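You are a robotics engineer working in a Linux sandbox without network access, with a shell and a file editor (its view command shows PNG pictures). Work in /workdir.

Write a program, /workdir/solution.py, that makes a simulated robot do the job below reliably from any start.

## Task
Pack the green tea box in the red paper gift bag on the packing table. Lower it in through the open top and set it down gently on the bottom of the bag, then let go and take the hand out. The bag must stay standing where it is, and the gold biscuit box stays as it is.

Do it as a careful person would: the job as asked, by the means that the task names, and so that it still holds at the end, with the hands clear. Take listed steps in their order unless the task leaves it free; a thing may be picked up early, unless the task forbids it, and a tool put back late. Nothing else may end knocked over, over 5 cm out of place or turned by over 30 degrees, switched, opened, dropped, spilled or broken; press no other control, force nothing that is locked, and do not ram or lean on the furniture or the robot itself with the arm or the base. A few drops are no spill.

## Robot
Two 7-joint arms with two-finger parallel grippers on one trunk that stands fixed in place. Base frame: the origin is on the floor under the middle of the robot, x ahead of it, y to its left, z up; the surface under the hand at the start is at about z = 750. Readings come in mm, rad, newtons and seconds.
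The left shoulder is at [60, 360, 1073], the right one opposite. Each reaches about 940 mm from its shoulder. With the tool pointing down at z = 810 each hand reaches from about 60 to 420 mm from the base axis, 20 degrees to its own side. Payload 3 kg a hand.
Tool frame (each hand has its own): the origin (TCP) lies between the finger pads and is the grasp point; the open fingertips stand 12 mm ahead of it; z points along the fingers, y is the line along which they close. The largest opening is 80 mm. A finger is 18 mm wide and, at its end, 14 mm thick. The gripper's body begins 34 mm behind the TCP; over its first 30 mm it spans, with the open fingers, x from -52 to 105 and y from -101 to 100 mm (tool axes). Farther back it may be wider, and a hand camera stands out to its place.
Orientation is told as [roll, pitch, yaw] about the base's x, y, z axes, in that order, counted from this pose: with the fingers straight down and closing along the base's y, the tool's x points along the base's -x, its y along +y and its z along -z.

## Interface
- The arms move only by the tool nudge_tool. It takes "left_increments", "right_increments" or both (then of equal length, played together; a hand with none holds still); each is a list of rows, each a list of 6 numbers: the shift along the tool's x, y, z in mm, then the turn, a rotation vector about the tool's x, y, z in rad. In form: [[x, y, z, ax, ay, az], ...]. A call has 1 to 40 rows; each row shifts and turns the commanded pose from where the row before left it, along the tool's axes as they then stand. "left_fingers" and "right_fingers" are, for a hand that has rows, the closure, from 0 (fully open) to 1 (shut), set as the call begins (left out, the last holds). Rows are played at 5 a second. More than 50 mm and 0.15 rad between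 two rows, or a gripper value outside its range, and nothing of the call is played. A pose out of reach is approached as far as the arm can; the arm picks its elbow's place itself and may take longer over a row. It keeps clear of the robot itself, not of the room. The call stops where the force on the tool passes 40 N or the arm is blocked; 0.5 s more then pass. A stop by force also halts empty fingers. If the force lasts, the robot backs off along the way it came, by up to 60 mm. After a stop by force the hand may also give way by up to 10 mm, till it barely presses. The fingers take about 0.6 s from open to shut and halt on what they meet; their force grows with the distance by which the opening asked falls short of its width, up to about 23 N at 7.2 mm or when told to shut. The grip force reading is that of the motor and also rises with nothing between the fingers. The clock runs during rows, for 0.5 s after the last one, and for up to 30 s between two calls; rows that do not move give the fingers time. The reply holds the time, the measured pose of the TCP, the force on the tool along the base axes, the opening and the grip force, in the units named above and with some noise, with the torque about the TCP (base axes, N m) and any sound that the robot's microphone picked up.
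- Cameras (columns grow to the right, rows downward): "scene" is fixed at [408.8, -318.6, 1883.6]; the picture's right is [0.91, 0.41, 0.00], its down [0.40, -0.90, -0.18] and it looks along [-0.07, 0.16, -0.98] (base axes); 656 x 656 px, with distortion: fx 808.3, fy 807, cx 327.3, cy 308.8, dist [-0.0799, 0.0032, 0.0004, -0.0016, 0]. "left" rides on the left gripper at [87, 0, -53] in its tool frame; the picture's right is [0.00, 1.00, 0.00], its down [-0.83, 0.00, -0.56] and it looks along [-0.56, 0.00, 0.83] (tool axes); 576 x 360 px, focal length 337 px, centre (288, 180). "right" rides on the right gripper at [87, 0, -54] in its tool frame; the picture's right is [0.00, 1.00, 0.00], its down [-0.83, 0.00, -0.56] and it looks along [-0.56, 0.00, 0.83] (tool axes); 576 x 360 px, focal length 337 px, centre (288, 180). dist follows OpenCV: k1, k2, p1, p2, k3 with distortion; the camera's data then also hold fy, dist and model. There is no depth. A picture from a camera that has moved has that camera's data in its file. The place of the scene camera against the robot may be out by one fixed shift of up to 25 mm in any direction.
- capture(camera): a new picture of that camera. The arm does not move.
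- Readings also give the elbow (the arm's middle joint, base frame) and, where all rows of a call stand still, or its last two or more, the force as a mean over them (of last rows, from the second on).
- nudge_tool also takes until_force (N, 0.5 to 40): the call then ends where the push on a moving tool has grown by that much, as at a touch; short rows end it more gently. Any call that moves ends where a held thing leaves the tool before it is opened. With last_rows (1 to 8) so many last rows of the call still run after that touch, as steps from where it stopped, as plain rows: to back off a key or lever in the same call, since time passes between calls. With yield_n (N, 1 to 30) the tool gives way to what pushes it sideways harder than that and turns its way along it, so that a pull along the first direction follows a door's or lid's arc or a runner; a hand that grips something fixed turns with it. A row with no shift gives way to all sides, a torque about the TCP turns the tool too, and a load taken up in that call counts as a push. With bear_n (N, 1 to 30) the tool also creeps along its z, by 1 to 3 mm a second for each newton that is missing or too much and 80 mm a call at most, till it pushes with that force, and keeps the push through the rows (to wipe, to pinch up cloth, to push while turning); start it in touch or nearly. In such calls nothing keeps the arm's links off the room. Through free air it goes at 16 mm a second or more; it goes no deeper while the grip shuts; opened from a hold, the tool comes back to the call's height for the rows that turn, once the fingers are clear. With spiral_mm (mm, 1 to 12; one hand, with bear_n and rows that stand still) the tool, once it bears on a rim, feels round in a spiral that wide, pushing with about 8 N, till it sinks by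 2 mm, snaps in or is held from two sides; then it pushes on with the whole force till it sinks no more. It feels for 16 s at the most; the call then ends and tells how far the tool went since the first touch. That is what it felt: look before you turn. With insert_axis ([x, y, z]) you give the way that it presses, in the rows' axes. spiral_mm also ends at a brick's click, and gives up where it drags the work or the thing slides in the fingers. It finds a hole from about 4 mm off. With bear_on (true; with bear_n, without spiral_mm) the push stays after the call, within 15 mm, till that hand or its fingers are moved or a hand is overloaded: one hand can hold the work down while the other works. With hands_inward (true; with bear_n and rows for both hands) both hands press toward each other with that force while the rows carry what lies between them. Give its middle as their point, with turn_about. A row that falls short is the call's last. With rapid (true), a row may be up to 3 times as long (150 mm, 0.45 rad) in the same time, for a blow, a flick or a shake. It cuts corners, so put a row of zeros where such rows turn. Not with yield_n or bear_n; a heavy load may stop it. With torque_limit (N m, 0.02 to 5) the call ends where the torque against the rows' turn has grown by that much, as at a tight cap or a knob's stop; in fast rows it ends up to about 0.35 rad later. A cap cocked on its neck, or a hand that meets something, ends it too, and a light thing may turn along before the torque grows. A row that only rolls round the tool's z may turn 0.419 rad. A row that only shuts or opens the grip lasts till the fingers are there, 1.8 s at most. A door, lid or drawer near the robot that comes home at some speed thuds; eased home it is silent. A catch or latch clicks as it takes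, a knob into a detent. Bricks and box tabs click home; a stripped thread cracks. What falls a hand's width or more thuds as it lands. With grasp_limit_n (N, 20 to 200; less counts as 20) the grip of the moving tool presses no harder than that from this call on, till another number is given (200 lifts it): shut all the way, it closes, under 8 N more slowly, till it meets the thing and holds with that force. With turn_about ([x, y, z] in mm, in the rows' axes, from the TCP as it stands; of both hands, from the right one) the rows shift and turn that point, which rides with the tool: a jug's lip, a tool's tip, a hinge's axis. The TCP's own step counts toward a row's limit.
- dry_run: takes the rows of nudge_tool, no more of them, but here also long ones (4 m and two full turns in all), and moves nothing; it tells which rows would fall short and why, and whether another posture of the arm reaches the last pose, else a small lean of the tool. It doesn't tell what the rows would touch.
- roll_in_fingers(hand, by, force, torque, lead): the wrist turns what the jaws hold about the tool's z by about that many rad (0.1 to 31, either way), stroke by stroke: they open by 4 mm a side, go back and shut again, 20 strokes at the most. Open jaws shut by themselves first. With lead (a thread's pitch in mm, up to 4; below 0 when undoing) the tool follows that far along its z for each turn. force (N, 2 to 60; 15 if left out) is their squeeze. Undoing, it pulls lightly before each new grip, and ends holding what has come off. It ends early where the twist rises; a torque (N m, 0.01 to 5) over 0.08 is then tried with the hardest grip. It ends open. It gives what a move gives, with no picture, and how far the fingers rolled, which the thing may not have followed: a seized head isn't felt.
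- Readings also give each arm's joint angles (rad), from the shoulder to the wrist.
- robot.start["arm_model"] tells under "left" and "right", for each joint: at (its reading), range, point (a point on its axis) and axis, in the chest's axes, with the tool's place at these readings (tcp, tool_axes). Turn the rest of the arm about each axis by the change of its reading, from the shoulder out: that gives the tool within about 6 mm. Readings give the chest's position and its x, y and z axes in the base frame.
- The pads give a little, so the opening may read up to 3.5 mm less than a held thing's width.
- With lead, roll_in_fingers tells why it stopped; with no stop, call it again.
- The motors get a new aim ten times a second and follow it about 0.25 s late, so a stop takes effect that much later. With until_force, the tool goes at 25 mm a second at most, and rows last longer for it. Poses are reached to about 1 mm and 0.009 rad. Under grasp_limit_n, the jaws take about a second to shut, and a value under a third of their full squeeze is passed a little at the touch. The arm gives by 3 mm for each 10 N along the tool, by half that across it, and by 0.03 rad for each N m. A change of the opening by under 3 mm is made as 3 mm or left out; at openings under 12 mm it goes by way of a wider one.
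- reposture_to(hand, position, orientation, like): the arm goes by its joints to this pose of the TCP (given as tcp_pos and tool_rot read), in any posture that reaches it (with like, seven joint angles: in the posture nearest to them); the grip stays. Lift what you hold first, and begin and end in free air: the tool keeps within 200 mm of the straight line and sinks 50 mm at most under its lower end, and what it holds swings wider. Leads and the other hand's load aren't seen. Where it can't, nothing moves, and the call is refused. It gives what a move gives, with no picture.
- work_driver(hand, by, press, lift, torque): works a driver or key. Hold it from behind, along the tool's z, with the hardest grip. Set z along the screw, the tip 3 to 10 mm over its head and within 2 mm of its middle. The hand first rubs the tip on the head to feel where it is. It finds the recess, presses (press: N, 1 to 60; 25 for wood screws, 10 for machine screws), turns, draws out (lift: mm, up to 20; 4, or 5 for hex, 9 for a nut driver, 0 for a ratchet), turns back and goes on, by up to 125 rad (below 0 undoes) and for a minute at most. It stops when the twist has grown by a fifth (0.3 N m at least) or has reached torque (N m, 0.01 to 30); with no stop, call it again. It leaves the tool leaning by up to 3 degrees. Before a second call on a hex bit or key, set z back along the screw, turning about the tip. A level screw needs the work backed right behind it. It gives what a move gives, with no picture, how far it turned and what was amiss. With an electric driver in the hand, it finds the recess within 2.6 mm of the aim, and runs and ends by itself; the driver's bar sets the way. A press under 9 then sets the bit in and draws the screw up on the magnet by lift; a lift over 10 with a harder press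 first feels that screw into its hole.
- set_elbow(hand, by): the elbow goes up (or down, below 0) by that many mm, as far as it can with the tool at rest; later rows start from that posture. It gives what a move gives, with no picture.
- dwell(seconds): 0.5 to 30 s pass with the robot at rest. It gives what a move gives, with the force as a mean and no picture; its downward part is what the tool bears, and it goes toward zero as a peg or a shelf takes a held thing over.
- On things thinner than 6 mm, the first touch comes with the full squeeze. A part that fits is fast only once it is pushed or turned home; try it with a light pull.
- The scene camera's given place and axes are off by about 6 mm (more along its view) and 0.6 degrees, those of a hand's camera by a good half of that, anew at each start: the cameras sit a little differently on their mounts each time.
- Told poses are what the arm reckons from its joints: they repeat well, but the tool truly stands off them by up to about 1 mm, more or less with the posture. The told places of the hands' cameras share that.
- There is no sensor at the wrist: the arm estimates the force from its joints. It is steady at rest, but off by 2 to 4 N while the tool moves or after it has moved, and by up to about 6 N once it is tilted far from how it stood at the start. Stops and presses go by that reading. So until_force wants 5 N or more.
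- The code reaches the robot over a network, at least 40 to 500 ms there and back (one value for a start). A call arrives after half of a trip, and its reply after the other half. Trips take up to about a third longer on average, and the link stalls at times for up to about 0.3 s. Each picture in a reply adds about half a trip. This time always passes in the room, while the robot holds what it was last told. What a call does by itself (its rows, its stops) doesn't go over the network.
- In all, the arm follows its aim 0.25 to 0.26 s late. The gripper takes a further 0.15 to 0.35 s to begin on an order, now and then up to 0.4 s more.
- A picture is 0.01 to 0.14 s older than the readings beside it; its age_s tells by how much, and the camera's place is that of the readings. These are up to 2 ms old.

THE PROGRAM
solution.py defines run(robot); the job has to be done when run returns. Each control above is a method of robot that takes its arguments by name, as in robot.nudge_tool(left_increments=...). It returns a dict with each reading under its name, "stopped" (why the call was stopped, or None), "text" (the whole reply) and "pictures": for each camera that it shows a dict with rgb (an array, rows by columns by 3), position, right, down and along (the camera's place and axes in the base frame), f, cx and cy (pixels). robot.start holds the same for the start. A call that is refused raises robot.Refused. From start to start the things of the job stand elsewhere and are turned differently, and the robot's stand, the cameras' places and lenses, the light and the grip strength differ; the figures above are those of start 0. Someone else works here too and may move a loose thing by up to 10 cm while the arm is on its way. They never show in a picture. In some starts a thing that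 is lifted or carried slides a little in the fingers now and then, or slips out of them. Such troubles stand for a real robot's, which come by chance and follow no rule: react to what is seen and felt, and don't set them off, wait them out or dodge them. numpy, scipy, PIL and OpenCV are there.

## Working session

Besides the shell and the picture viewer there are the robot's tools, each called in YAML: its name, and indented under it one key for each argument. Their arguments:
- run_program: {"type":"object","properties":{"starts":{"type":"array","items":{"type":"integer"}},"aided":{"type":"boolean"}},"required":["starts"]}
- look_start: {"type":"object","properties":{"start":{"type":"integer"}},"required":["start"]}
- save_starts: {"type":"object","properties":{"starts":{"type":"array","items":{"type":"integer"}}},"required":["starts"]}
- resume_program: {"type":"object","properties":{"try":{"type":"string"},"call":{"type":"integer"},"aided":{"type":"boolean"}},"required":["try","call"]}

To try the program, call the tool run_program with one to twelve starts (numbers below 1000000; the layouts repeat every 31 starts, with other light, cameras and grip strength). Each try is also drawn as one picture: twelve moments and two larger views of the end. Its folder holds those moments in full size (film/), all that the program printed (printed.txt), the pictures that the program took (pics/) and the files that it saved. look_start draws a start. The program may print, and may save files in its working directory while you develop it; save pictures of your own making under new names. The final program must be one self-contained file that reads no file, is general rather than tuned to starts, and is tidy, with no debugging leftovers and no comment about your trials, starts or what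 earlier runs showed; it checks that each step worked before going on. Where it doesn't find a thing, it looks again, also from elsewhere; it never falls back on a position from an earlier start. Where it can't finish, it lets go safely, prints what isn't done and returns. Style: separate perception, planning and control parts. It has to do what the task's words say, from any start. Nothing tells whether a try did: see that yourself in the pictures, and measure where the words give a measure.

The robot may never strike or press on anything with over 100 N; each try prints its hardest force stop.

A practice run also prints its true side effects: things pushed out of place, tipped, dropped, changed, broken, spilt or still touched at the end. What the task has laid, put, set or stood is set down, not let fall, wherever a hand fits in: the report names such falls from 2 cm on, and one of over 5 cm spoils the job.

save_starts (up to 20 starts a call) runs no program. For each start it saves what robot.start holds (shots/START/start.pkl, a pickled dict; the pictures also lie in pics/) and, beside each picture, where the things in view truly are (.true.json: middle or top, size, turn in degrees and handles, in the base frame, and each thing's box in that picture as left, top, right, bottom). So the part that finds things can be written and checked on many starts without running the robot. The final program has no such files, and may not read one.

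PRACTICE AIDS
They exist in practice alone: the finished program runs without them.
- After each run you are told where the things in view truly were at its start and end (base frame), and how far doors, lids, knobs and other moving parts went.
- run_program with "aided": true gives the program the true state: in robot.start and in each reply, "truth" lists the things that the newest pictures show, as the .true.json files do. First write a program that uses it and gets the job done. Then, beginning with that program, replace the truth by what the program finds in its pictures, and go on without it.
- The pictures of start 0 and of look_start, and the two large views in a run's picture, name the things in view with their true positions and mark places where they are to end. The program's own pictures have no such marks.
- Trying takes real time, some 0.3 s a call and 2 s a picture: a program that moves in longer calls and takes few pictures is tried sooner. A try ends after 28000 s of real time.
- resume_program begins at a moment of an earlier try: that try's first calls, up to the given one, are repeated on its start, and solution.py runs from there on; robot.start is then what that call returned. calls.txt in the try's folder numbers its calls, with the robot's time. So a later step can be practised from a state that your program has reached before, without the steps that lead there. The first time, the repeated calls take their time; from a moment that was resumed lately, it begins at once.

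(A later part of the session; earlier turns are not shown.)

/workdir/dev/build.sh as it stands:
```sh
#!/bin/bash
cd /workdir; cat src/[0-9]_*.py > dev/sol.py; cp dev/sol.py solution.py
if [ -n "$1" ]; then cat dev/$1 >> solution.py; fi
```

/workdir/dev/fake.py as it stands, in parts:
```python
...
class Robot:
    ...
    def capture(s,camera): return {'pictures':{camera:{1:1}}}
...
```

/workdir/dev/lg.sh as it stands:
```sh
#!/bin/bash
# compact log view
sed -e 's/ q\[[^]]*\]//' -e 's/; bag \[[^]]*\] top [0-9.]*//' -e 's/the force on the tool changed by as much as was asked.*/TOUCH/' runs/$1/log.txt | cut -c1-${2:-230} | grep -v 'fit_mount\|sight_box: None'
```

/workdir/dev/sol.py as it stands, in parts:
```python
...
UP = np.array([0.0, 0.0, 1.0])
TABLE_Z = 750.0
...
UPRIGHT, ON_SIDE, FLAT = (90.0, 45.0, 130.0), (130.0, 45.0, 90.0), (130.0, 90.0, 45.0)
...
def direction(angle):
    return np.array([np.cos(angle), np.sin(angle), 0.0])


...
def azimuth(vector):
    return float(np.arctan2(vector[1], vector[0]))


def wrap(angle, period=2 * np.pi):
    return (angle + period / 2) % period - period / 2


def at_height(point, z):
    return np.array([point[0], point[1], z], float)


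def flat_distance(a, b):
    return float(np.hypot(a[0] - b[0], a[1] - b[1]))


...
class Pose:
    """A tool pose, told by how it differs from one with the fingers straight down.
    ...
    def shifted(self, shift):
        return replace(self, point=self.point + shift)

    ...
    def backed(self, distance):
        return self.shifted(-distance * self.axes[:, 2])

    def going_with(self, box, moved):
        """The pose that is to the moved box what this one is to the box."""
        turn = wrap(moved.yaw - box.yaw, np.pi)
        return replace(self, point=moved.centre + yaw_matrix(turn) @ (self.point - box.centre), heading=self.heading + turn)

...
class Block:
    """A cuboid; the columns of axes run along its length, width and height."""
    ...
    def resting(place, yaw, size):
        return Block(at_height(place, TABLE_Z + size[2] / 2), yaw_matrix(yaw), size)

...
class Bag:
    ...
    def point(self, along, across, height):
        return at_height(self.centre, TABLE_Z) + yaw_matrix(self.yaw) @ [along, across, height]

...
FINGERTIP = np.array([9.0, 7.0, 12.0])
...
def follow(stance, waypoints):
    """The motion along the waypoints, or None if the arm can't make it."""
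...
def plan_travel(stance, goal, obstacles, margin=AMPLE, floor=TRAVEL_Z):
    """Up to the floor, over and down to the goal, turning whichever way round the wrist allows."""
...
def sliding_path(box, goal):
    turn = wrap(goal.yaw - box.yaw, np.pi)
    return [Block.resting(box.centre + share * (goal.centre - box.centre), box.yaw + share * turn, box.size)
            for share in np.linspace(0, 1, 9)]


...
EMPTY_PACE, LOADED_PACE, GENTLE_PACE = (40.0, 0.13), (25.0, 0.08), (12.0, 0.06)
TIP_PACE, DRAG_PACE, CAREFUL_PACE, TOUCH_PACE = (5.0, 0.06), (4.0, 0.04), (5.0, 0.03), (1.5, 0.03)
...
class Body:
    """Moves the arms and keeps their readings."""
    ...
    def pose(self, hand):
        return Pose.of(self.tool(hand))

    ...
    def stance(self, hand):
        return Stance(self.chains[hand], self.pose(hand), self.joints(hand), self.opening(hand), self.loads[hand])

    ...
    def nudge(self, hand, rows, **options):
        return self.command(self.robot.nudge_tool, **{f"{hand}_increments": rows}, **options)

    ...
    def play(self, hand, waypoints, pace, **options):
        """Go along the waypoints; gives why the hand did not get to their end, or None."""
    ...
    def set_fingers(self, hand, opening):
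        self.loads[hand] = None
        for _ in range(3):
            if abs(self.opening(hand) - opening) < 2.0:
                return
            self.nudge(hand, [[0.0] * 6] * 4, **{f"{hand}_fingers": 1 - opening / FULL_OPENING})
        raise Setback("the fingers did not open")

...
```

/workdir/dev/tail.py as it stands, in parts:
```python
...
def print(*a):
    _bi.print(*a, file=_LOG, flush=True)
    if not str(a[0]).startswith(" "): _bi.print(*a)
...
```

run_program:
  starts: [2,7,9,11,13,15,16,18,19,21,25,28]
  aided: true

```text
start 2: the program ran to its end; ended at 147 s after 57 calls; force stops 0; side effects: none; picture: runs/040_start2/film.png
truly, at the start (base frame, mm): tea box middle [479.0, -167.0, 815.0], turned -75.0 degrees; red gift bag middle [501.0, -400.0, 883.0]; red cord middle [437.0, -396.0, 1009.0]; red cord middle [582.0, -405.0, 928.0]
truly, at the end (base frame, mm): tea box middle [490.0, -342.0, 816.0], turned -8.0 degrees; red gift bag middle [501.0, -400.0, 883.0]; red cord middle [437.0, -396.0, 1009.0]; red cord middle [582.0, -405.0, 928.0]
Move h130 r ln-50 o18 w70 gap37 to [504.5 -80.8]
Pack h130 r ln22 o28 w70 gap22
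Setback: the box slipped out of the fingers.
Pack h130 r ln22 o28 w70 gap46
The tea box is in the bag.

start 7: the program ran to its end; ended at 586 s after 237 calls; force stops 9, the hardest at 42 N; side effects: gift tipped; gift was pushed out of place; gift was to be left alone; picture: runs/040_start7/film.png
truly, at the start (base frame, mm): tea box middle [378.0, 330.0, 815.0], turned -90.0 degrees; red gift bag middle [501.0, 50.0, 883.0]; red cord middle [437.0, 54.0, 1009.0]
truly, at the end (base frame, mm): tea box middle [487.0, 108.0, 816.0], turned 171.0 degrees; red gift bag middle [501.0, 50.0, 883.0]; red cord middle [436.0, 53.0, 1009.0]
Pack h130 r ln22 o28 w70 gap18
DROPPED
Setback: the box slipped out of the fingers.
Drag l gap16 ln-30 [522.5 363.1 772.5] y-28.2 to [610.  510.  772.5] y-88.2
Setback: a move of the left hand ended early (stopped in row 8 (left hand): the force on the tool changed by as much as was asked; the commanded pose now lies on the row's line, as far along as the tool got).
Drag l gap15 ln-45 [522.2 363.4 772.5] y-29.0 to [580.  510.  772.5] y-89.0
Drag l gap17 ln-30 [467.7 402.  772.5] y7.1 to [610.  450.  772.5] y7.1
Setback: a move of the left hand ended early (stopped in row 10 (left hand): the force on the tool changed by as much as was asked; the commanded pose now lies on the row's line, as far along as the tool got).
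Drag l gap10 ln-15 [462.2 397.4 772.5] y0.7 to [340.  690.  772.5] y89.7
Drag l gap30 ln15 [447.7 441.1 772.5] y14.7 to [400.  420.  772.5] y14.7
Drag l gap30 ln15 [400.4 417.7 772.5] y14.8 to [610.  510.  772.5] y44.8
Drag l gap30 ln15 [400.7 417.6 772.5] y14.9 to [610.  510.  772.5] y44.9
Drag l gap30 ln15 [407.5 419.4 772.5] y15.9 to [610.  510.  772.5] y45.9
Drag l gap30 ln15 [407.8 419.9 772.5] y15.8 to [610.  510.  772.5] y45.8
Drag l gap30 ln15 [408.2 419.5 772.5] y16.1 to [610.  510.  772.5] y46.1
Drag l gap31 ln15 [432.4 429.  772.5] y19.0 to [610.  510.  772.5] y49.0
Drag l gap30 ln15 [518.5 465.4 772.5] y30.9 to [640.  540.  772.5] y30.9
Drag l gap30 ln15 [517.9 465.4 772.5] y30.9 to [640.  540.  772.5] y30.9
Drag l gap31 ln15 [519.4 465.9 772.5] y31.1 to [640.  540.  772.5] y31.1
Tip l gap18 ln0 [637.2 537.1 772.5] y32.2 to [679.8 469.4 795. ] y32.2
Move h90 l ln-35 o45 w70 gap17 to [687.5 499.3]
Pack h130 l ln22 o28 w70 gap104
The tea box is in the bag.

start 9: the program ran to its end; ended at 221 s after 79 calls; force stops 0; side effects: none; picture: runs/040_start9/film.png
truly, at the start (base frame, mm): tea box middle [638.0, 140.0, 815.0], turned -45.0 degrees; red gift bag middle [501.0, -400.0, 883.0]; red cord middle [437.0, -396.0, 1009.0]
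truly, at the end (base frame, mm): tea box middle [489.0, -344.0, 816.0], turned -8.0 degrees; red gift bag middle [501.0, -400.0, 883.0]; red cord middle [437.0, -396.0, 1009.0]; red cord middle [582.0, -405.0, 928.0]
Move h130 r ln0 o0 w70 gap77 to [580.  90.]
Pack h130 r ln22 o28 w70 gap64
DROPPED
Setback: the box slipped out of the fingers.
Move h90 l ln-35 o45 w70 gap26 to [596.7 105.8]
Pack h130 r ln22 o28 w70 gap40
The tea box is in the bag.

start 11: the program ran to its end; ended at 200 s after 74 calls; force stops 0; side effects: none; picture: runs/040_start11/film.png
truly, at the start (base frame, mm): tea box middle [453.0, -154.0, 815.0], turned -110.0 degrees; red gift bag middle [501.0, -400.0, 883.0]; red cord middle [437.0, -396.0, 1009.0]
truly, at the end (base frame, mm): tea box middle [486.0, -455.0, 816.0], turned -178.0 degrees; red gift bag middle [501.0, -400.0, 883.0]; red cord middle [437.0, -396.0, 1010.0]; red cord middle [582.0, -405.0, 928.0]
Move h130 r ln-35 o18 w70 gap14 to [436.3 -73.1]
Pack h130 r ln22 o28 w70 gap28
DROPPED
Setback: the box slipped out of the fingers.
Move h90 r ln-45 o45 w70 gap26 to [342.6   7.2]
Pack h130 r ln22 o28 w70 gap93
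The tea box is in the bag.

start 13: the program ran to its end; ended at 194 s after 64 calls; force stops 0; side effects: none; picture: runs/040_start13/film.png
truly, at the start (base frame, mm): tea box middle [634.0, 85.0, 815.0], turned -143.0 degrees; red gift bag middle [501.0, -300.0, 883.0]; red cord middle [437.0, -296.0, 1009.0]
truly, at the end (base frame, mm): tea box middle [489.0, -246.0, 816.0], turned -8.0 degrees; red gift bag middle [501.0, -300.0, 883.0]; red cord middle [437.0, -297.0, 1009.0]
Pack h130 r ln22 o28 w70 gap35
DROPPED
Setback: the box slipped out of the fingers.
Move h90 l ln-45 o45 w70 gap42 to [391.1  50.9]
Pack h130 r ln22 o28 w70 gap62
The tea box is in the bag.

start 15: the program ran to its end; ended at 157 s after 62 calls; force stops 0; side effects: none; picture: runs/040_start15/film.png
truly, at the start (base frame, mm): tea box middle [582.0, 55.0, 815.0], turned 124.0 degrees; red gift bag middle [501.0, -350.0, 883.0]; red cord middle [437.0, -346.0, 1009.0]; red cord middle [582.0, -355.0, 928.0]
truly, at the end (base frame, mm): tea box middle [492.0, -296.0, 816.0], turned -8.0 degrees; red gift bag middle [501.0, -350.0, 883.0]; red cord middle [436.0, -348.0, 1010.0]; red cord middle [582.0, -355.0, 928.0]
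Pack h130 r ln22 o28 w70 gap83
DROPPED
Setback: the box slipped out of the fingers.
Move h90 r ln35 o-45 w70 gap36 to [558.5  98.2]
Pack h130 r ln22 o28 w70 gap102
The tea box is in the bag.

start 16: the program ran to its end; ended at 161 s after 58 calls; force stops 0; side effects: none; picture: runs/040_start16/film.png
truly, at the start (base frame, mm): tea box middle [584.0, 335.0, 815.0], turned -165.0 degrees; red gift bag middle [501.0, -50.0, 883.0]; red cord middle [437.0, -46.0, 1009.0]
truly, at the end (base frame, mm): tea box middle [490.0, 7.0, 816.0], turned 172.0 degrees; red gift bag middle [502.0, -50.0, 883.0]; red cord middle [438.0, -45.0, 1009.0]
Pack h130 l ln22 o28 w54 gap10
DROPPED
Setback: the box slipped out of the fingers.
Move h90 l ln-45 o45 w70 gap13 to [377.7 561.7]
Pack h130 l ln22 o28 w70 gap70
The tea box is in the bag.

start 18: the program ran to its end; ended at 245 s after 89 calls; force stops 0; side effects: none; picture: runs/040_start18/film.png
truly, at the start (base frame, mm): tea box middle [567.0, 50.0, 815.0], turned 155.0 degrees; red gift bag middle [501.0, -300.0, 883.0]; red cord middle [437.0, -296.0, 1009.0]
truly, at the end (base frame, mm): tea box middle [489.0, -246.0, 816.0], turned 173.0 degrees; red gift bag middle [504.0, -300.0, 883.0]; red cord middle [439.0, -296.0, 1010.0]; red cord middle [585.0, -305.0, 928.0]
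Pack h130 r ln22 o28 w70 gap39
DROPPED
Setback: the box slipped out of the fingers.
Drag l gap78 ln15 [708.3 143.8 772.5] y15.3 to [670.   90.  772.5] y15.3
Setback: a move of the left hand ended early (the arm fell short).
Tip l gap33 ln0 [671.2  85.4 772.5] y15.3 to [650.1 162.6 795. ] y15.3
Move h90 l ln-35 o45 w70 gap37 to [591.4 110. ]
Pack h130 r ln22 o28 w70 gap75
The tea box is in the bag.

start 19: the program ran to its end; ended at 279 s after 97 calls; force stops 0; side effects: marker black was pushed out of place; picture: runs/040_start19/film.png
truly, at the start (base frame, mm): tea box middle [493.0, 326.0, 815.0], turned 110.0 degrees; red gift bag middle [501.0, 50.0, 883.0]; red cord middle [437.0, 54.0, 1009.0]
truly, at the end (base frame, mm): tea box middle [489.0, 102.0, 816.0], turned 171.0 degrees; red gift bag middle [501.0, 50.0, 883.0]; red cord middle [437.0, 53.0, 1009.0]
Move h130 l ln-35 o0 w70 gap38 to [520. 360.]
Pack h130 l ln22 o28 w70 gap22
DROPPED
Setback: the box slipped out of the fingers.
Drag l gap39 ln15 [468.6 466.6 772.5] y85.4 to [550.  510.  772.5] y55.4
Tip l gap14 ln0 [549.9 511.4 772.5] y58.3 to [618.  469.3 795. ] y58.3
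Move h90 l ln-35 o45 w70 gap71 to [590.4 492. ]
Pack h130 l ln22 o28 w70 gap90
The tea box is in the bag.

start 21: the program ran to its end; ended at 208 s after 72 calls; force stops 0; side effects: none; picture: runs/040_start21/film.png
truly, at the start (base frame, mm): tea box middle [566.0, 319.0, 815.0], turned -164.0 degrees; red gift bag middle [501.0, -50.0, 883.0]; red cord middle [437.0, -46.0, 1009.0]
truly, at the end (base frame, mm): tea box middle [488.0, -103.0, 816.0], turned -178.0 degrees; red gift bag middle [502.0, -51.0, 883.0]; red cord middle [437.0, -46.0, 1010.0]
Pack h130 l ln22 o28 w70 gap58
DROPPED
Setback: the box slipped out of the fingers.
Move h90 l ln0 o18 w70 gap18 to [400.7 252. ]
Move h90 l ln-45 o45 w70 gap58 to [280.9 217. ]
Pack h130 r ln22 o28 w70 gap54
The tea box is in the bag.

start 25: the program ran to its end; ended at 153 s after 57 calls; force stops 0; side effects: none; picture: runs/040_start25/film.png
truly, at the start (base frame, mm): tea box middle [356.0, 330.0, 815.0], turned -90.0 degrees; red gift bag middle [501.0, 50.0, 883.0]; red cord middle [437.0, 54.0, 1009.0]
truly, at the end (base frame, mm): tea box middle [485.0, -4.0, 816.0], turned -178.0 degrees; red gift bag middle [501.0, 50.0, 883.0]; red cord middle [437.0, 54.0, 1009.0]
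Pack h130 r ln22 o28 w70 gap27
Setback: the box slipped out of the fingers.
Move h130 l ln-35 o0 w70 gap37 to [400. 390.]
Pack h130 l ln22 o28 w70 gap22
The tea box is in the bag.

start 28: the program ran to its end; ended at 195 s after 63 calls; force stops 0; side effects: none; picture: runs/040_start28/film.png
truly, at the start (base frame, mm): tea box middle [538.0, 642.0, 815.0], turned -83.0 degrees; red gift bag middle [501.0, 250.0, 883.0]; red cord middle [437.0, 254.0, 1009.0]; red cord middle [582.0, 245.0, 928.0]
truly, at the end (base frame, mm): tea box middle [488.0, 197.0, 816.0], turned -178.0 degrees; red gift bag middle [502.0, 250.0, 883.0]; red cord middle [437.0, 255.0, 1010.0]; red cord middle [583.0, 246.0, 928.0]
Pack h130 l ln22 o28 w70 gap22
DROPPED
Setback: the box slipped out of the fingers.
Move h90 l ln-45 o45 w70 gap16 to [359.5 642.3]
Pack h130 l ln22 o28 w70 gap73
The tea box is in the bag.
```

View /workdir/runs/040_start7/film.png

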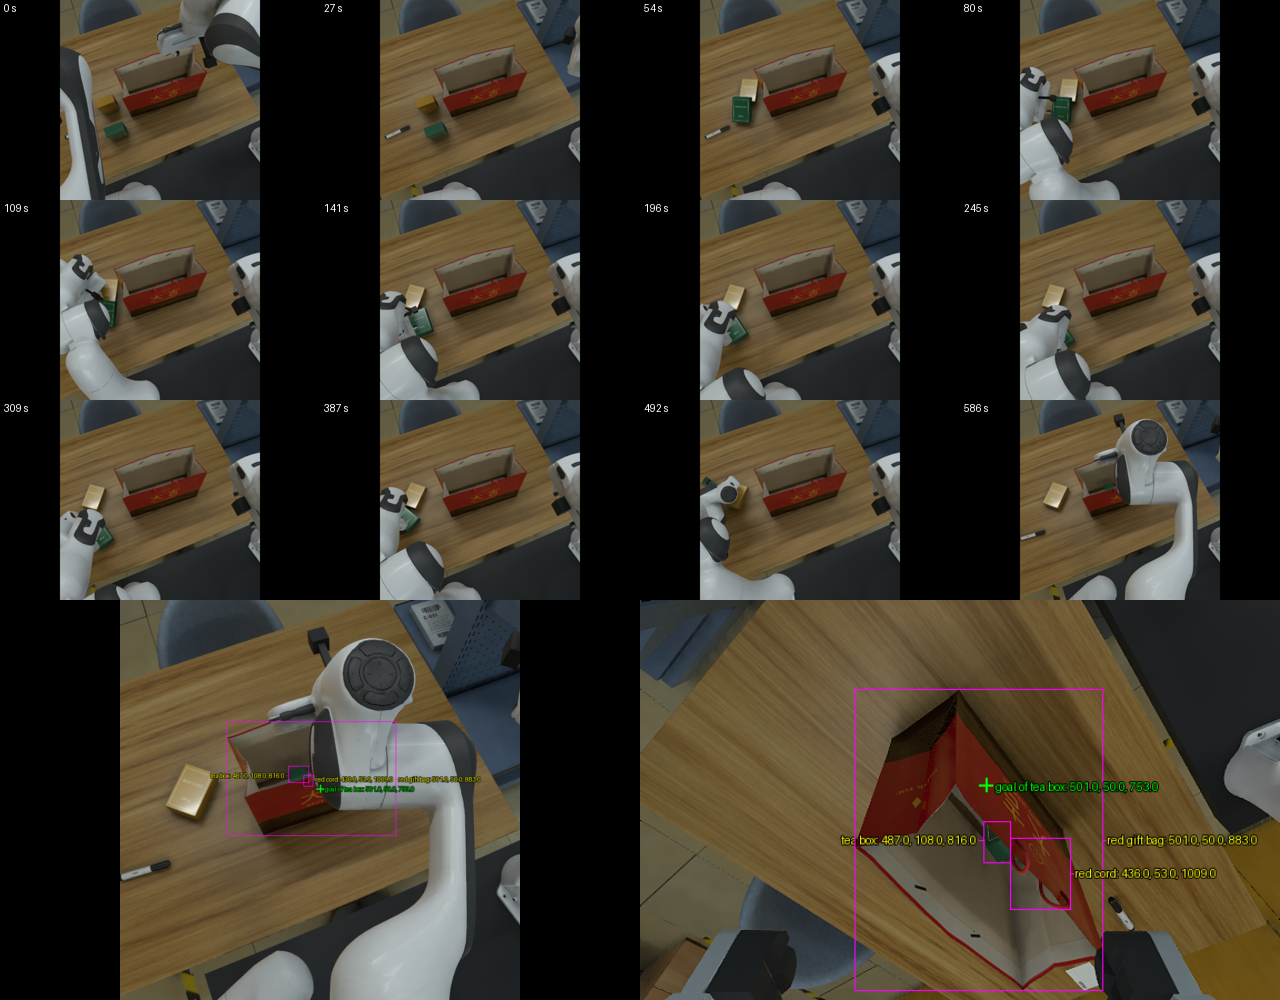

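```bash
cd /workdir; bash dev/lg.sh 040_start7 190 | sed -n '/DROPPED/,/Move h90/p' | grep -v 'fit_rim\|sight_box: tea\|plan_giv' | cut -c1-160 | head -120; bash dev/lg.sh 040_start18 500 | grep -B3 'fell short'
```

```text
DROPPED
Setback: the box slipped out of the fingers.
  t54 r 15r [ 187.3  -67.1 1326. ] hd-90 ln0 w80.0 F[-0.5, -0.1, 0.2]  
  t59 l 20r [ 552.4   47.  1269.7] hd177 ln-26 w80.0 F[1.0, 0.2, -0.5]  
  pic5 left TRUE tea [521.0, 367.0, 798.0] y-115.0 t65
  t63 l 14r [ 456.3  377.6 1192.3] hd180 ln-26 w80.0 F[0.5, -0.5, -0.5]  
  pic6 left TRUE tea [521.0, 367.0, 798.0] y-115.0 t65
  t66 l 8r [ 574.   343.6 1133.8] hd156 ln-26 w80.0 F[1.1, 2.6, 0.6]  
  pic7 left TRUE tea [521.0, 367.0, 798.0] y-115.0 t65
    sight_box: gold [526.9 249.7 815. ] y15.9 m0.48 True
  t69 l 8r [ 572.7  319.5 1194. ] hd180 ln-25 w80.0 F[0.2, 0.8, 1.7]  
  pic8 left TRUE tea [521.0, 367.0, 798.0] y-115.0 t65
Drag l gap16 ln-30 [522.5 363.1 772.5] y-28.2 to [610.  510.  772.5] y-88.2
  t73 l 4r [ 573.   319.5 1193.7] hd180 ln-25 w64.0 F[0.5, 0.5, 0.9]  
  t78 l 19r [550.8 417.2 883.2] hd-118 ln-30 w64.0 F[0.9, 0.5, 1.7]  
  pic9 left TRUE tea [521.0, 367.0, 798.0] y-115.0 t65
    refit: [526.9 362.7 772.5] y-25.7 m0.63
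  t80 l 13r [547.2 405.1 859.2] hd-117 ln-30 w64.0 F[1.4, 1.1, 2.3] stopped in row 8 (left hand): TOUCH
Setback: a move of the left hand ended early (stopped in row 8 (left hand): TOUCH
  t82 l 7r [ 548.3  403.6 1102.8] hd-117 ln-30 w64.0 F[1.1, -1.2, 1.5]  
  t87 l 16r [ 557.7   47.9 1269.5] hd177 ln-26 w64.0 F[0.0, -0.3, -0.4]  
  pic10 left TRUE tea [520.0, 368.0, 798.0] y-116.0 t65
  t91 l 14r [ 569.9  337.7 1132.6] hd152 ln-26 w64.0 F[0.1, -1.7, -0.2]  
  pic11 left TRUE tea [520.0, 368.0, 798.0] y-116.0 t65
    sight_box: gold [548.3 237.5 815. ] y20.0 m0.12 False
  t94 l 8r [ 573.6  318.3 1193.4] hd180 ln-25 w64.0 F[-0.1, 0.8, -0.3]  
  pic12 left TRUE tea [520.0, 368.0, 798.0] y-116.0 t65
Drag l gap15 ln-45 [522.2 363.4 772.5] y-29.0 to [580.  510.  772.5] y-89.0
  t98 l 4r [ 573.6  318.4 1193.3] hd180 ln-26 w30.0 F[-0.2, 0.8, -0.3]  
  t101 l 13r [620.8 395.3 869.8] hd-149 ln-45 w30.0 F[1.2, -0.8, 2.8]  
  pic13 left TRUE tea [520.0, 368.0, 798.0] y-116.0 t65
    refit: [521.8 365.6 772.5] y-26.5 m0.78
  t105 l 13r [580.8 375.9 824.3] hd-146 ln-45 w30.0 F[2.0, -0.7, 1.1]  
  t109 l 19r [569.1 368.2 810.1] hd-146 ln-45 w30.0 F[1.1, 0.4, 3.2] stopped in row 16 (left hand): TOUCH
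  t116 l 32r [594.9 468.4 808.9] hd153 ln-45 w30.0 F[0.5, -0.2, 21.8]  
  t117 l 4r [645.7 441.6 861.3] hd153 ln-45 w30.0 F[-0.7, -0.2, 0.6]  
  t119 l 4r [645.5 441.6 861. ] hd153 ln-45 w56.0 F[0.1, -0.2, 0.1]  
  t121 l 7r [ 645.4  441.6 1103.3] hd153 ln-45 w56.0 F[0.1, -0.2, 0.1]  
  t123 l 8r [ 623.   507.8 1132.7] hd-179 ln-26 w56.0 F[-0.3, -2.1, 1.4]  
  pic14 left TRUE tea [468.0, 401.0, 795.0] y-84.0 t69
  t126 l 8r [ 523.4  398.2 1132.5] hd-177 ln-26 w56.0 F[0.6, -0.4, 0.8]  
  pic15 left TRUE tea [468.0, 401.0, 795.0] y-84.0 t69
    sight_box: gold [518.7 252.1 815. ] y16.1 m0.44 True
  t129 l 8r [ 573.1  318.9 1193.3] hd-180 ln-26 w56.0 F[1.5, -0.1, -0.5]  
  pic16 left TRUE tea [468.0, 401.0, 795.0] y-84.0 t69
    sight_box: gold [568.5 415.9 815. ] y-57.8 m0.22 True
Drag l gap17 ln-30 [467.7 402.  772.5] y7.1 to [610.  450.  772.5] y7.1
  t132 l 4r [ 573.1  319.2 1193.2] hd-180 ln-26 w64.0 F[1.4, 0.0, -0.5]  
  t138 l 25r [463.6 441.7 882.6] hd-83 ln-30 w64.0 F[1.6, -1.5, 2.3]  
  pic17 left TRUE tea [468.0, 401.0, 795.0] y-84.0 t69
    refit: [474.  403.6 772.5] y6.5 m0.74
  t141 l 13r [469.9 421.6 846.7] hd-83 ln-30 w64.0 F[-0.6, 0.3, 1.7] stopped in row 10 (left hand): TOUCH
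Setback: a move of the left hand ended early (stopped in row 10 (left hand): TOUCH
  t143 l 7r [ 470.3  421.8 1103.9] hd-83 ln-30 w64.0 F[1.2, -0.1, 0.4]  
  t152 l 40r [ 447.7   80.  1258.5] hd16 ln-26 w64.0 F[0.0, 0.9, 0.8]  
  t153 l 4r [ 445.5   53.6 1270.6] hd-4 ln-25 w64.0 F[2.2, -0.5, 1.3]  
  pic18 left TRUE tea [465.0, 396.0, 772.0] y-89.0 t90
  t157 l 14r [ 412.7  395.1 1131.8] hd7 ln-26 w64.0 F[1.0, 0.2, 1.0]  
  pic19 left TRUE tea [465.0, 396.0, 772.0] y-89.0 t90
    sight_box: gold [522.4 256.7 815. ] y26.5 m0.28 True
  t160 l 8r [ 463.4  318.6 1193.2] hd0 ln-25 w64.0 F[0.8, -0.7, 1.0]  
  pic20 left TRUE tea [465.0, 396.0, 772.0] y-89.0 t90
    sight_box: gold [561.9 411.4 815. ] y-58.3 m0.15 True
Drag l gap10 ln-15 [462.2 397.4 772.5] y0.7 to [340.  690.  772.5] y89.7
  t170 l 37r [439.6 396.4 890.7] hd-179 ln-15 w64.0 F[0.1, -2.5, 0.7]  
  pic21 left TRUE tea [465.0, 396.0, 772.0] y-89.0 t90
    refit: [466.9 395.8 772.5] y0.8 m1.00
  t174 l 13r [426.7 394.5 828.3] hd-179 ln-15 w64.0 F[1.6, -0.7, 1.8]  
  t178 l 19r [422.4 394.5 809.3] hd-179 ln-15 w64.0 F[2.3, 0.8, -0.1] stopped in row 15 (left hand): TOUCH
  t181 l 40r [402.7 434.1 809.3] hd-163 ln-15 w64.0 F[0.9, 0.4, 0.6] stopped in row 14 (left hand): the force on the tool passed its limit at 40 N (the readings
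  t183 l 4r [422.2 441.  890.4] hd-163 ln-15 w64.0 F[0.2, -1.6, 0.3]  
  t184 l 6r [ 422.2  440.4 1103.3] hd-163 ln-14 w64.0 F[-0.1, -2.1, 0.6]  
  t187 l 8r [ 492.7  464.4 1132.4] hd-163 ln-26 w64.0 F[0.8, -0.8, 0.5]  
  pic22 left TRUE tea [446.0, 440.0, 772.0] y-75.0 t90
    sight_box: gold [515.8 258.  815. ] y15.3 m0.50 True
  t190 l 8r [ 573.6  319.5 1193.8] hd-180 ln-26 w64.0 F[-0.2, -1.3, -0.4]  
  pic23 left TRUE tea [446.0, 440.0, 772.0] y-75.0 t90
    sight_box: gold [563.1 390.9 815. ] y52.9 m0.37 True
Drag l gap30 ln15 [447.7 441.1 772.5] y14.7 to [400.  420.  772.5] y14.7
  t196 l 19r [443.8 457.3 890.8] hd105 ln15 w64.0 F[2.2, -0.4, -0.8]  
  pic24 left TRUE tea [446.0, 440.0, 772.0] y-75.0 t90
    refit: [446.2 437.6 772.5] y14.4 m0.97
  t199 l 14r [446.  436.8 828.1] hd104 ln15 w64.0 F[1.6, -1.0, 2.2]  
  t203 l 19r [447.5 431.3 809.3] hd104 ln15 w64.0 F[1.1, 0.0, 1.1] stopped in row 16 (left hand): TOUCH
  t207 l 16r [401.9 410.7 808.4] hd105 ln15 w63.7 F[2.9, -0.1, 19.1]  
  t208 l 4r [394.9 431.4 886.1] hd105 ln15 w64.0 F[0.4, -0.2, -0.1]  
  t210 l 6r [ 394.3  431.6 1102. ] hd105 ln15 w64.0 F[1.1, -0.8, 0.0]  
  t213 l 8r [ 416.7  366.5 1133.6] hd105 ln-26 w64.0 F[1.0, 2.1, -0.3]  
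  pic25 left TRUE tea [401.0, 420.0, 772.0] y-75.0 t90
  t215 l 8r [ 517.8  263.7 1192.8] hd90 ln-26 w64.0 F[1.3, -0.4, 2.0]  
  pic26 left TRUE tea [401.0, 420.0, 772.0] y-75.0 t90
    sight_box: gold [559.7 389.2 815. ] y51.9 m0.40 True
Drag l gap30 ln15 [400.4 417.7 772.5] y14.8 to [610.  510.  772.5] y44.8
  t220 l 13r [397.1 433.  891.3] hd105 ln15 w64.0 F[0.5, -1.8, 1.3]  
  pic27 left TRUE tea [401.0, 420.0, 772.0] y-75.0 t90
    refit: [400.8 417.7 772.5] y14.6 m1.00
  t223 l 14r [401.4 418.  827.7] hd105 ln15 w64.0 F[0.9, 0.5, 2.1]  
  t227 l 19r [402.6 413.3 809.3] hd105 ln15 w64.0 F[0.6, 0.0, 6.5] stopped in row 16 (left hand): TOUCH
  t228 l 40r [404.4 413.3 809.1] hd105 ln15 w64.0 F[2.5, 1.9, 2.4] stopped in row 2 (left hand): the force on the tool passed its limit at 40 N (the readings ar
  t230 l 4r [398.6 435.2 890.7] hd105 ln15 w64.0 F[-0.5, 0.7, 0.7]  
  t232 l 6r [ 398.8  435.  1102.5] hd105 ln15 w64.0 F[-0.9, -0.2, 2.7]  
  t234 l 8r [ 416.4  364.4 1133. ] hd105 ln-26 w64.0 F[-0.4, -0.5, -1.7]  
  pic28 left TRUE tea [402.0, 419.0, 772.0] y-75.0 t90
  t237 l 8r [ 518.2  263.2 1193.6] hd90 ln-25 w64.0 F[0.2, 0.0, 0.1]  
  pic29 left TRUE tea [402.0, 419.0, 772.0] y-75.0 t90
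    sight_box: gold [559.6 389.  815. ] y52.2 m0.39 True
Drag l gap30 ln15 [400.7 417.6 772.5] y14.9 to [610.  510.  772.5] y44.9
  t241 l 13r [395.9 434.5 890.8] hd105 ln15 w64.0 F[1.3, -1.2, 2.0]  
  pic30 left TRUE tea [402.0, 419.0, 772.0] y-75.0 t90
    refit: [401.2 417.1 772.5] y14.7 m1.00
  t245 l 14r [401.4 416.1 827.6] hd104 ln15 w64.0 F[1.8, -0.3, 1.3]  
  t249 l 19r [402.6 411.9 809.2] hd104 ln15 w64.0 F[2.1, -0.2, 2.0] stopped in row 17 (left hand): TOUCH
  t251 l 40r [416.8 416.  809.2] hd107 ln15 w66.2 F[1.2, 0.9, 3.0] stopped in row 6 (left hand): the force on the tool passed its limit at 42 N (the readings ar
  t252 l 4r [410.9 437.4 890.7] hd107 ln15 w66.2 F[3.5, 0.6, 1.9]  
  t254 l 6r [ 410.4  437.3 1102.2] hd107 ln15 w66.2 F[-0.3, -0.5, -0.7]  
  t256 l 8r [ 431.5  369.  1133.4] hd107 ln-25 w66.2 F[0.4, -1.1, -0.3]  
  pic31 left TRUE tea [408.0, 421.0, 772.0] y-74.0 t90
  t259 l 8r [ 518.2  264.4 1192.9] hd90 ln-26 w66.2 F[0.1, -1.3, -0.7]  
  pic32 left TRUE tea [408.0, 421.0, 772.0] y-74.0 t90
    sight_box: gold [559.7 389.3 815. ] y51.9 m0.39 True
  t72 l 19r [707.3 138.4 808.4] hd105 ln15 w64.0 F[-0.4, -0.6, 0.2] stopped in row 17 (left hand): TOUCH
  t78 l 24r [670.1  80.4 807.7] hd105 ln15 w63.4 F[-0.1, -0.5, 18.8]  
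  t79 l 4r [661.6 102.4 879.5] hd106 ln15 w64.0 F[0.2, -0.9, -1.0]  
Setback: a move of the left hand ended early (the arm fell short).
```

```bash
cd /workdir; grep -n '' runs/040_start18/calls.txt | sed -n 15,34p; bash dev/lg.sh 040_start18 150 | sed -n '/DROPPED/,/fell short/p'; cat > dev/tail_drag.py <<'EOF'


np.set_printoptions(suppress=True, linewidth=200, precision=1)
def _tea(robot):
    for cam in ("left", "scene"):
        t = robot.capture(camera=cam).get("truth"); t = t["things"] if isinstance(t, dict) else t
        for x in t:
            if x["name"] == "tea box": return Block.resting(x['centre'], np.radians(x['yaw'] + 90), FLAT), x['centre'][2]
def run(robot):
    body = Body(robot); hand = "left"; rng = np.random.default_rng(1)
    HOME = np.array([620, 90, 750.])
    box, z = _tea(robot); first = True
    body.set_fingers(hand, 64)
    for k in range(36):
        pre, bear, speed = MODES[k % len(MODES)]
        lean = np.radians(rng.choice([15, -15, 25, -25]))
        a = rng.uniform(0, 7) if flat_distance(box.centre, HOME) < 25 else azimuth(HOME - box.centre) + rng.uniform(-.3, .3)
        goal = Block.resting(box.centre + 70 * direction(a), box.yaw + rng.uniform(-.4, .4), FLAT)
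        for _ in range(50):
            p0 = Pose(at_height(box.centre, 795), np.radians(rng.uniform(60, 200)), lean); p0 = p0.shifted(-p0.axes @ (FINGERTIP * [np.sign(lean), 0, 1]))
            m = plan_travel(body.stance(hand), p0.backed(15), [], floor=TABLE_Z + 90)
            way = [p0.going_with(box, b) for b in sliding_path(box, goal)]
            if m and follow(m.end, way + [way[-1].backed(60)]): break
        else: print("no plan"); continue
        if body.play(hand, m.waypoints, (25, .13)): print("short"); continue
        s = body.play(hand, [p0.backed(-8)], TOUCH_PACE, until_force=6.0)
        if pre: body.nudge(hand, [[*map(float, (-pre / 2 * UP) @ p0.axes), 0, 0, 0]] * 2)
        F1 = body.readings[hand + "_wrist_force"]; dz = body.pose(hand).point[2] - p0.point[2]
        s2 = body.play(hand, [w.shifted(dz * UP) for w in way[1:]], (speed, speed / 100), **({"bear_n": bear} if bear else {})); F2 = body.readings[hand + "_wrist_force"]
        body.play(hand, [body.pose(hand).shifted(80 * UP)], GENTLE_PACE)
        box, z = _tea(robot)
        print((pre, bear, speed), f"ln{np.degrees(lean):.0f} dir{np.degrees(wrap(a - p0.heading)):.0f}", F1, F2, (s2 or "")[:18], "miss", (box.centre - goal.centre)[:2], f"{np.degrees(wrap(box.yaw - goal.yaw, np.pi)):.0f}", z)
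MODES = [(0, 17, 4), (4, 14, 4), (4, 0, 4), (4, 0, 2), (3, 10, 2), (0, 10, 2)]
EOF
bash dev/build.sh tail_drag.py
```

```text
15:15 34.5 s nudge_tool
16:16 37.7 s nudge_tool
17:17 39.7 s nudge_tool
18:18 41.9 s nudge_tool
19:19 45.4 s nudge_tool
20:20 45.5 s capture
21:21 49.4 s nudge_tool
22:22 49.5 s capture
23:23 51.9 s nudge_tool
24:24 52.0 s capture
25:25 54.4 s nudge_tool
26:26 59.2 s nudge_tool
27:27 64.8 s nudge_tool
28:28 64.9 s capture
29:29 68.3 s nudge_tool
30:30 72.4 s nudge_tool
31:31 77.8 s nudge_tool
32:32 79.2 s nudge_tool
33:33 81.2 s nudge_tool
34:34 83.5 s nudge_tool
DROPPED
Setback: the box slipped out of the fingers.
  t45 r 14r [ 445.4 -295.1 1268.5] hd-3 ln-26 w80.0 F[0.7, -0.4, 0.0]  
  pic5 right TRUE tea [705.0, 144.0, 772.0] y-75.0 t90
    fit_rim: [ 503.  -301.4 1046. ] y86.8 m0.99 len990 ends280
    sight_box: tea [710.  146.9 772.5] y15.1 m0.99 False
  t49 r 14r [ 534.1  -16.3 1194.7] hd0 ln-25 w80.0 F[0.6, -2.0, 0.6]  
  pic6 right TRUE tea [705.0, 144.0, 772.0] y-75.0 t90
    sight_box: tea [710.2 143.4 772.5] y15.4 m0.95 False
  t52 r 8r [ 656.8  129.5 1132.2] hd15 ln-26 w80.0 F[-0.7, -1.3, 1.7]  
  pic7 right TRUE tea [705.0, 144.0, 772.0] y-75.0 t90
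    sight_box: tea [708.3 143.8 772.5] y15.3 m0.95 True
    sight_box: gold [804.5 -18.3 815. ] y68.5 m0.86 True
Drag l gap78 ln15 [708.3 143.8 772.5] y15.3 to [670.   90.  772.5] y15.3
  t54 l 4r [ 380.   354.  1326.1] hd-140 ln0 w64.0 F[0.3, -0.1, 0.2]  
    plan_giving_way: [ 307.4 -157.2 1326. ]
  t59 r 21r [ 308.3 -158.7 1326. ] hd15 ln0 w80.0 F[-0.2, -0.8, -0.3]  
  t65 l 25r [702.5 159.1 891.2] hd106 ln15 w64.0 F[-0.6, -0.7, -0.2]  
  pic8 left TRUE tea [705.0, 144.0, 772.0] y-75.0 t90
    refit: [704.6 143.3 772.5] y15.2 m0.88
  t68 l 14r [704.7 143.1 828.1] hd105 ln15 w64.0 F[0.3, -0.1, 0.5]  
  t72 l 19r [707.3 138.4 808.4] hd105 ln15 w64.0 F[-0.4, -0.6, 0.2] stopped in row 17 (left hand): TOUCH
  t78 l 24r [670.1  80.4 807.7] hd105 ln15 w63.4 F[-0.1, -0.5, 18.8]  
  t79 l 4r [661.6 102.4 879.5] hd106 ln15 w64.0 F[0.2, -0.9, -1.0]  
Setback: a move of the left hand ended early (the arm fell short).
```

resume_program:
  try: "040_start18"
  call: 28
  aided: true

```text
start 18: the program ran to its end; ended at 673 s after 205 calls; force stops 0; side effects: gift was dropped, not set down; picture: runs/041_start18/film.png
truly, at the start (base frame, mm): tea box middle [567.0, 50.0, 815.0], turned 155.0 degrees; red gift bag middle [501.0, -300.0, 883.0]; red cord middle [437.0, -296.0, 1009.0]
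truly, at the end (base frame, mm): tea box middle [633.0, 95.0, 772.0], turned -94.0 degrees; red gift bag middle [501.0, -300.0, 883.0]; marker pen middle [465.0, 180.0, 759.0], turned -87.0 degrees; biscuit box middle [803.0, -16.0, 815.0], turned -111.0 degrees; rubber stamp middle [500.0, 315.0, 789.0], turned -85.0 degrees; order card middle [668.0, 415.0, 750.0], its own corners [[635.0, 481.0, 750.0], [626.0, 354.0, 750.0], [702.0, 349.0, 750.0], [710.0, 476.0, 750.0]], 100% lying open; red cord middle [437.0, -296.0, 1009.0]; ink pad middle [525.0, 432.0, 758.0], turned -90.0 degrees
1.2] [-3.4, 4.9, 15.0]  miss [ 0.3 -0.5] 0 772.0
(4, 14, 4) ln-25 dir-43 [-2.4, 0.3, 9.3] [0.5, -3.7, 13.8]  miss [ 1.3 -6. ] -5 772.0
(4, 0, 4) ln-15 dir104 [-3.2, 0.6, 8.5] [2.8, 3.0, 9.1]  miss [ 3.9 10.8] -5 772.0
(4, 0, 2) ln15 dir-38 [-2.9, 1.8, 8.1] [0.0, -4.3, 8.3]  miss [-0.8 -8.6] 7 772.0
(3, 10, 2) ln-25 dir-154 [-1.8, -0.8, 7.1] [-5.0, -5.1, 12.9]  miss [-3.4 -2.6] -1 772.0
(0, 10, 2) ln-15 dir48 [0.4, -0.5, 0.2] [4.0, 1.2, 9.2]  miss [4. 2.] 2 772.0
(0, 17, 4) ln25 dir124 [-1.0, -0.1, 0.7] [3.9, 0.4, 15.0]  miss [ 4.5 -3.5] -5 772.0
(4, 14, 4) ln25 dir-42 [-2.1, -0.1, 9.5] [-7.7, -5.6, 20.4]  miss [-3.4 -4.6] -0 772.0
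(4, 0, 4) ln25 dir-22 [-0.2, -0.2, 9.0] [-0.5, -4.1, 9.7]  miss [-1.1 -7.1] 5 772.0
(4, 0, 2) ln-25 dir91 [-1.8, -0.1, 9.8] [1.7, 4.0, 8.2]  miss [2.4 5.3] -1 772.0
(3, 10, 2) ln-15 dir-36 [-4.2, 0.3, 11.4] [2.0, -5.6, 9.7]  miss [ 4.4 -5.4] 5 772.0
(0, 10, 2) ln-25 dir-128 [0.1, -2.3, 0.8] [-3.8, 1.6, 13.0]  miss [-3.9  5.1] -3 772.0
(0, 17, 4) ln15 dir-144 [-0.7, -0.7, 0.9] [-7.5, 0.3, 14.9]  miss [-1.  -1.6] 1 772.0
(4, 14, 4) ln-15 dir-13 [-1.0, -0.1, 8.4] [6.2, -1.5, 12.1]  miss [ 2.8 -1.6] 0 772.0
(4, 0, 4) ln-25 dir-99 [0.3, -0.1, 7.9] [-3.9, -1.6, 11.5]  miss [-13.7   0.9] -2 772.0
(4, 0, 2) ln-25 dir26 [-2.3, 0.4, 9.3] [2.1, -0.5, 2.9]  miss [11.8  3.4] 5 772.0
(3, 10, 2) ln-15 dir-141 [-3.6, 0.2, 10.0] [-3.1, 2.6, 12.4]  miss [-7.3  3.9] 3 772.0
(0, 10, 2) ln15 dir57 [-0.8, -0.2, 0.5] [4.8, -3.4, 12.1]  miss [ 2.8 -6.5] -5 772.0
(0, 17, 4) ln25 dir-72 [0.6, -0.7, 0.5] [-2.3, -0.1, 18.9]  miss [-1.9 -3.9] 1 772.0
(4, 14, 4) ln-15 dir21 [-3.2, -1.8, 8.8] [5.7, -0.8, 11.9]  miss [3.9 0.9] 1 772.0
(4, 0, 4) ln25 dir-27 [-3.8, -0.1, 8.3] [0.4, -1.4, 9.2]  miss [ 4.5 -3.6] -5 772.0
(4, 0, 2) ln25 dir-79 [-2.5, 0.5, 8.8] [-3.3, 0.1, 9.3]  miss [-8.2  1.7] 3 772.0
(3, 10, 2) ln-25 dir-132 [0.6, -0.6, 6.7] [-1.8, 2.6, 11.5]  miss [-1.2  2.6] -1 772.0
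(0, 10, 2) ln-15 dir-30 [1.0, -2.4, 0.4] [1.2, -3.2, 9.0]  miss [ 2.2 -2.7] 2 772.0
(0, 17, 4) ln25 dir160 [-0.5, -0.4, -0.3] [1.6, 5.4, 16.4]  miss [ 2.9 -2.5] -7 772.0
(4, 14, 4) ln-15 dir-45 [-0.9, 0.0, 8.7] [-2.4, -3.9, 10.7]  miss [-2.7 -2.2] 2 772.0
(4, 0, 4) ln25 dir43 [-1.3, -1.6, 7.2] [0.7, -0.2, 6.6]  miss [5.8 8.6] -9 772.0
(4, 0, 2) ln-15 dir-3 [-3.2, 0.3, 8.6] [-3.1, -5.4, 8.5]  miss [-0.3 -2.9] -0 772.0
(3, 10, 2) ln15 dir-45 [-1.9, 1.1, 4.6] [0.6, -6.5, 12.3]  miss [ 0.3 -3.8] 3 772.0
(0, 10, 2) ln-15 dir111 [-0.5, -0.8, 1.5] [-0.5, -1.9, 8.8]  miss [1.  1.3] 2 772.0
```

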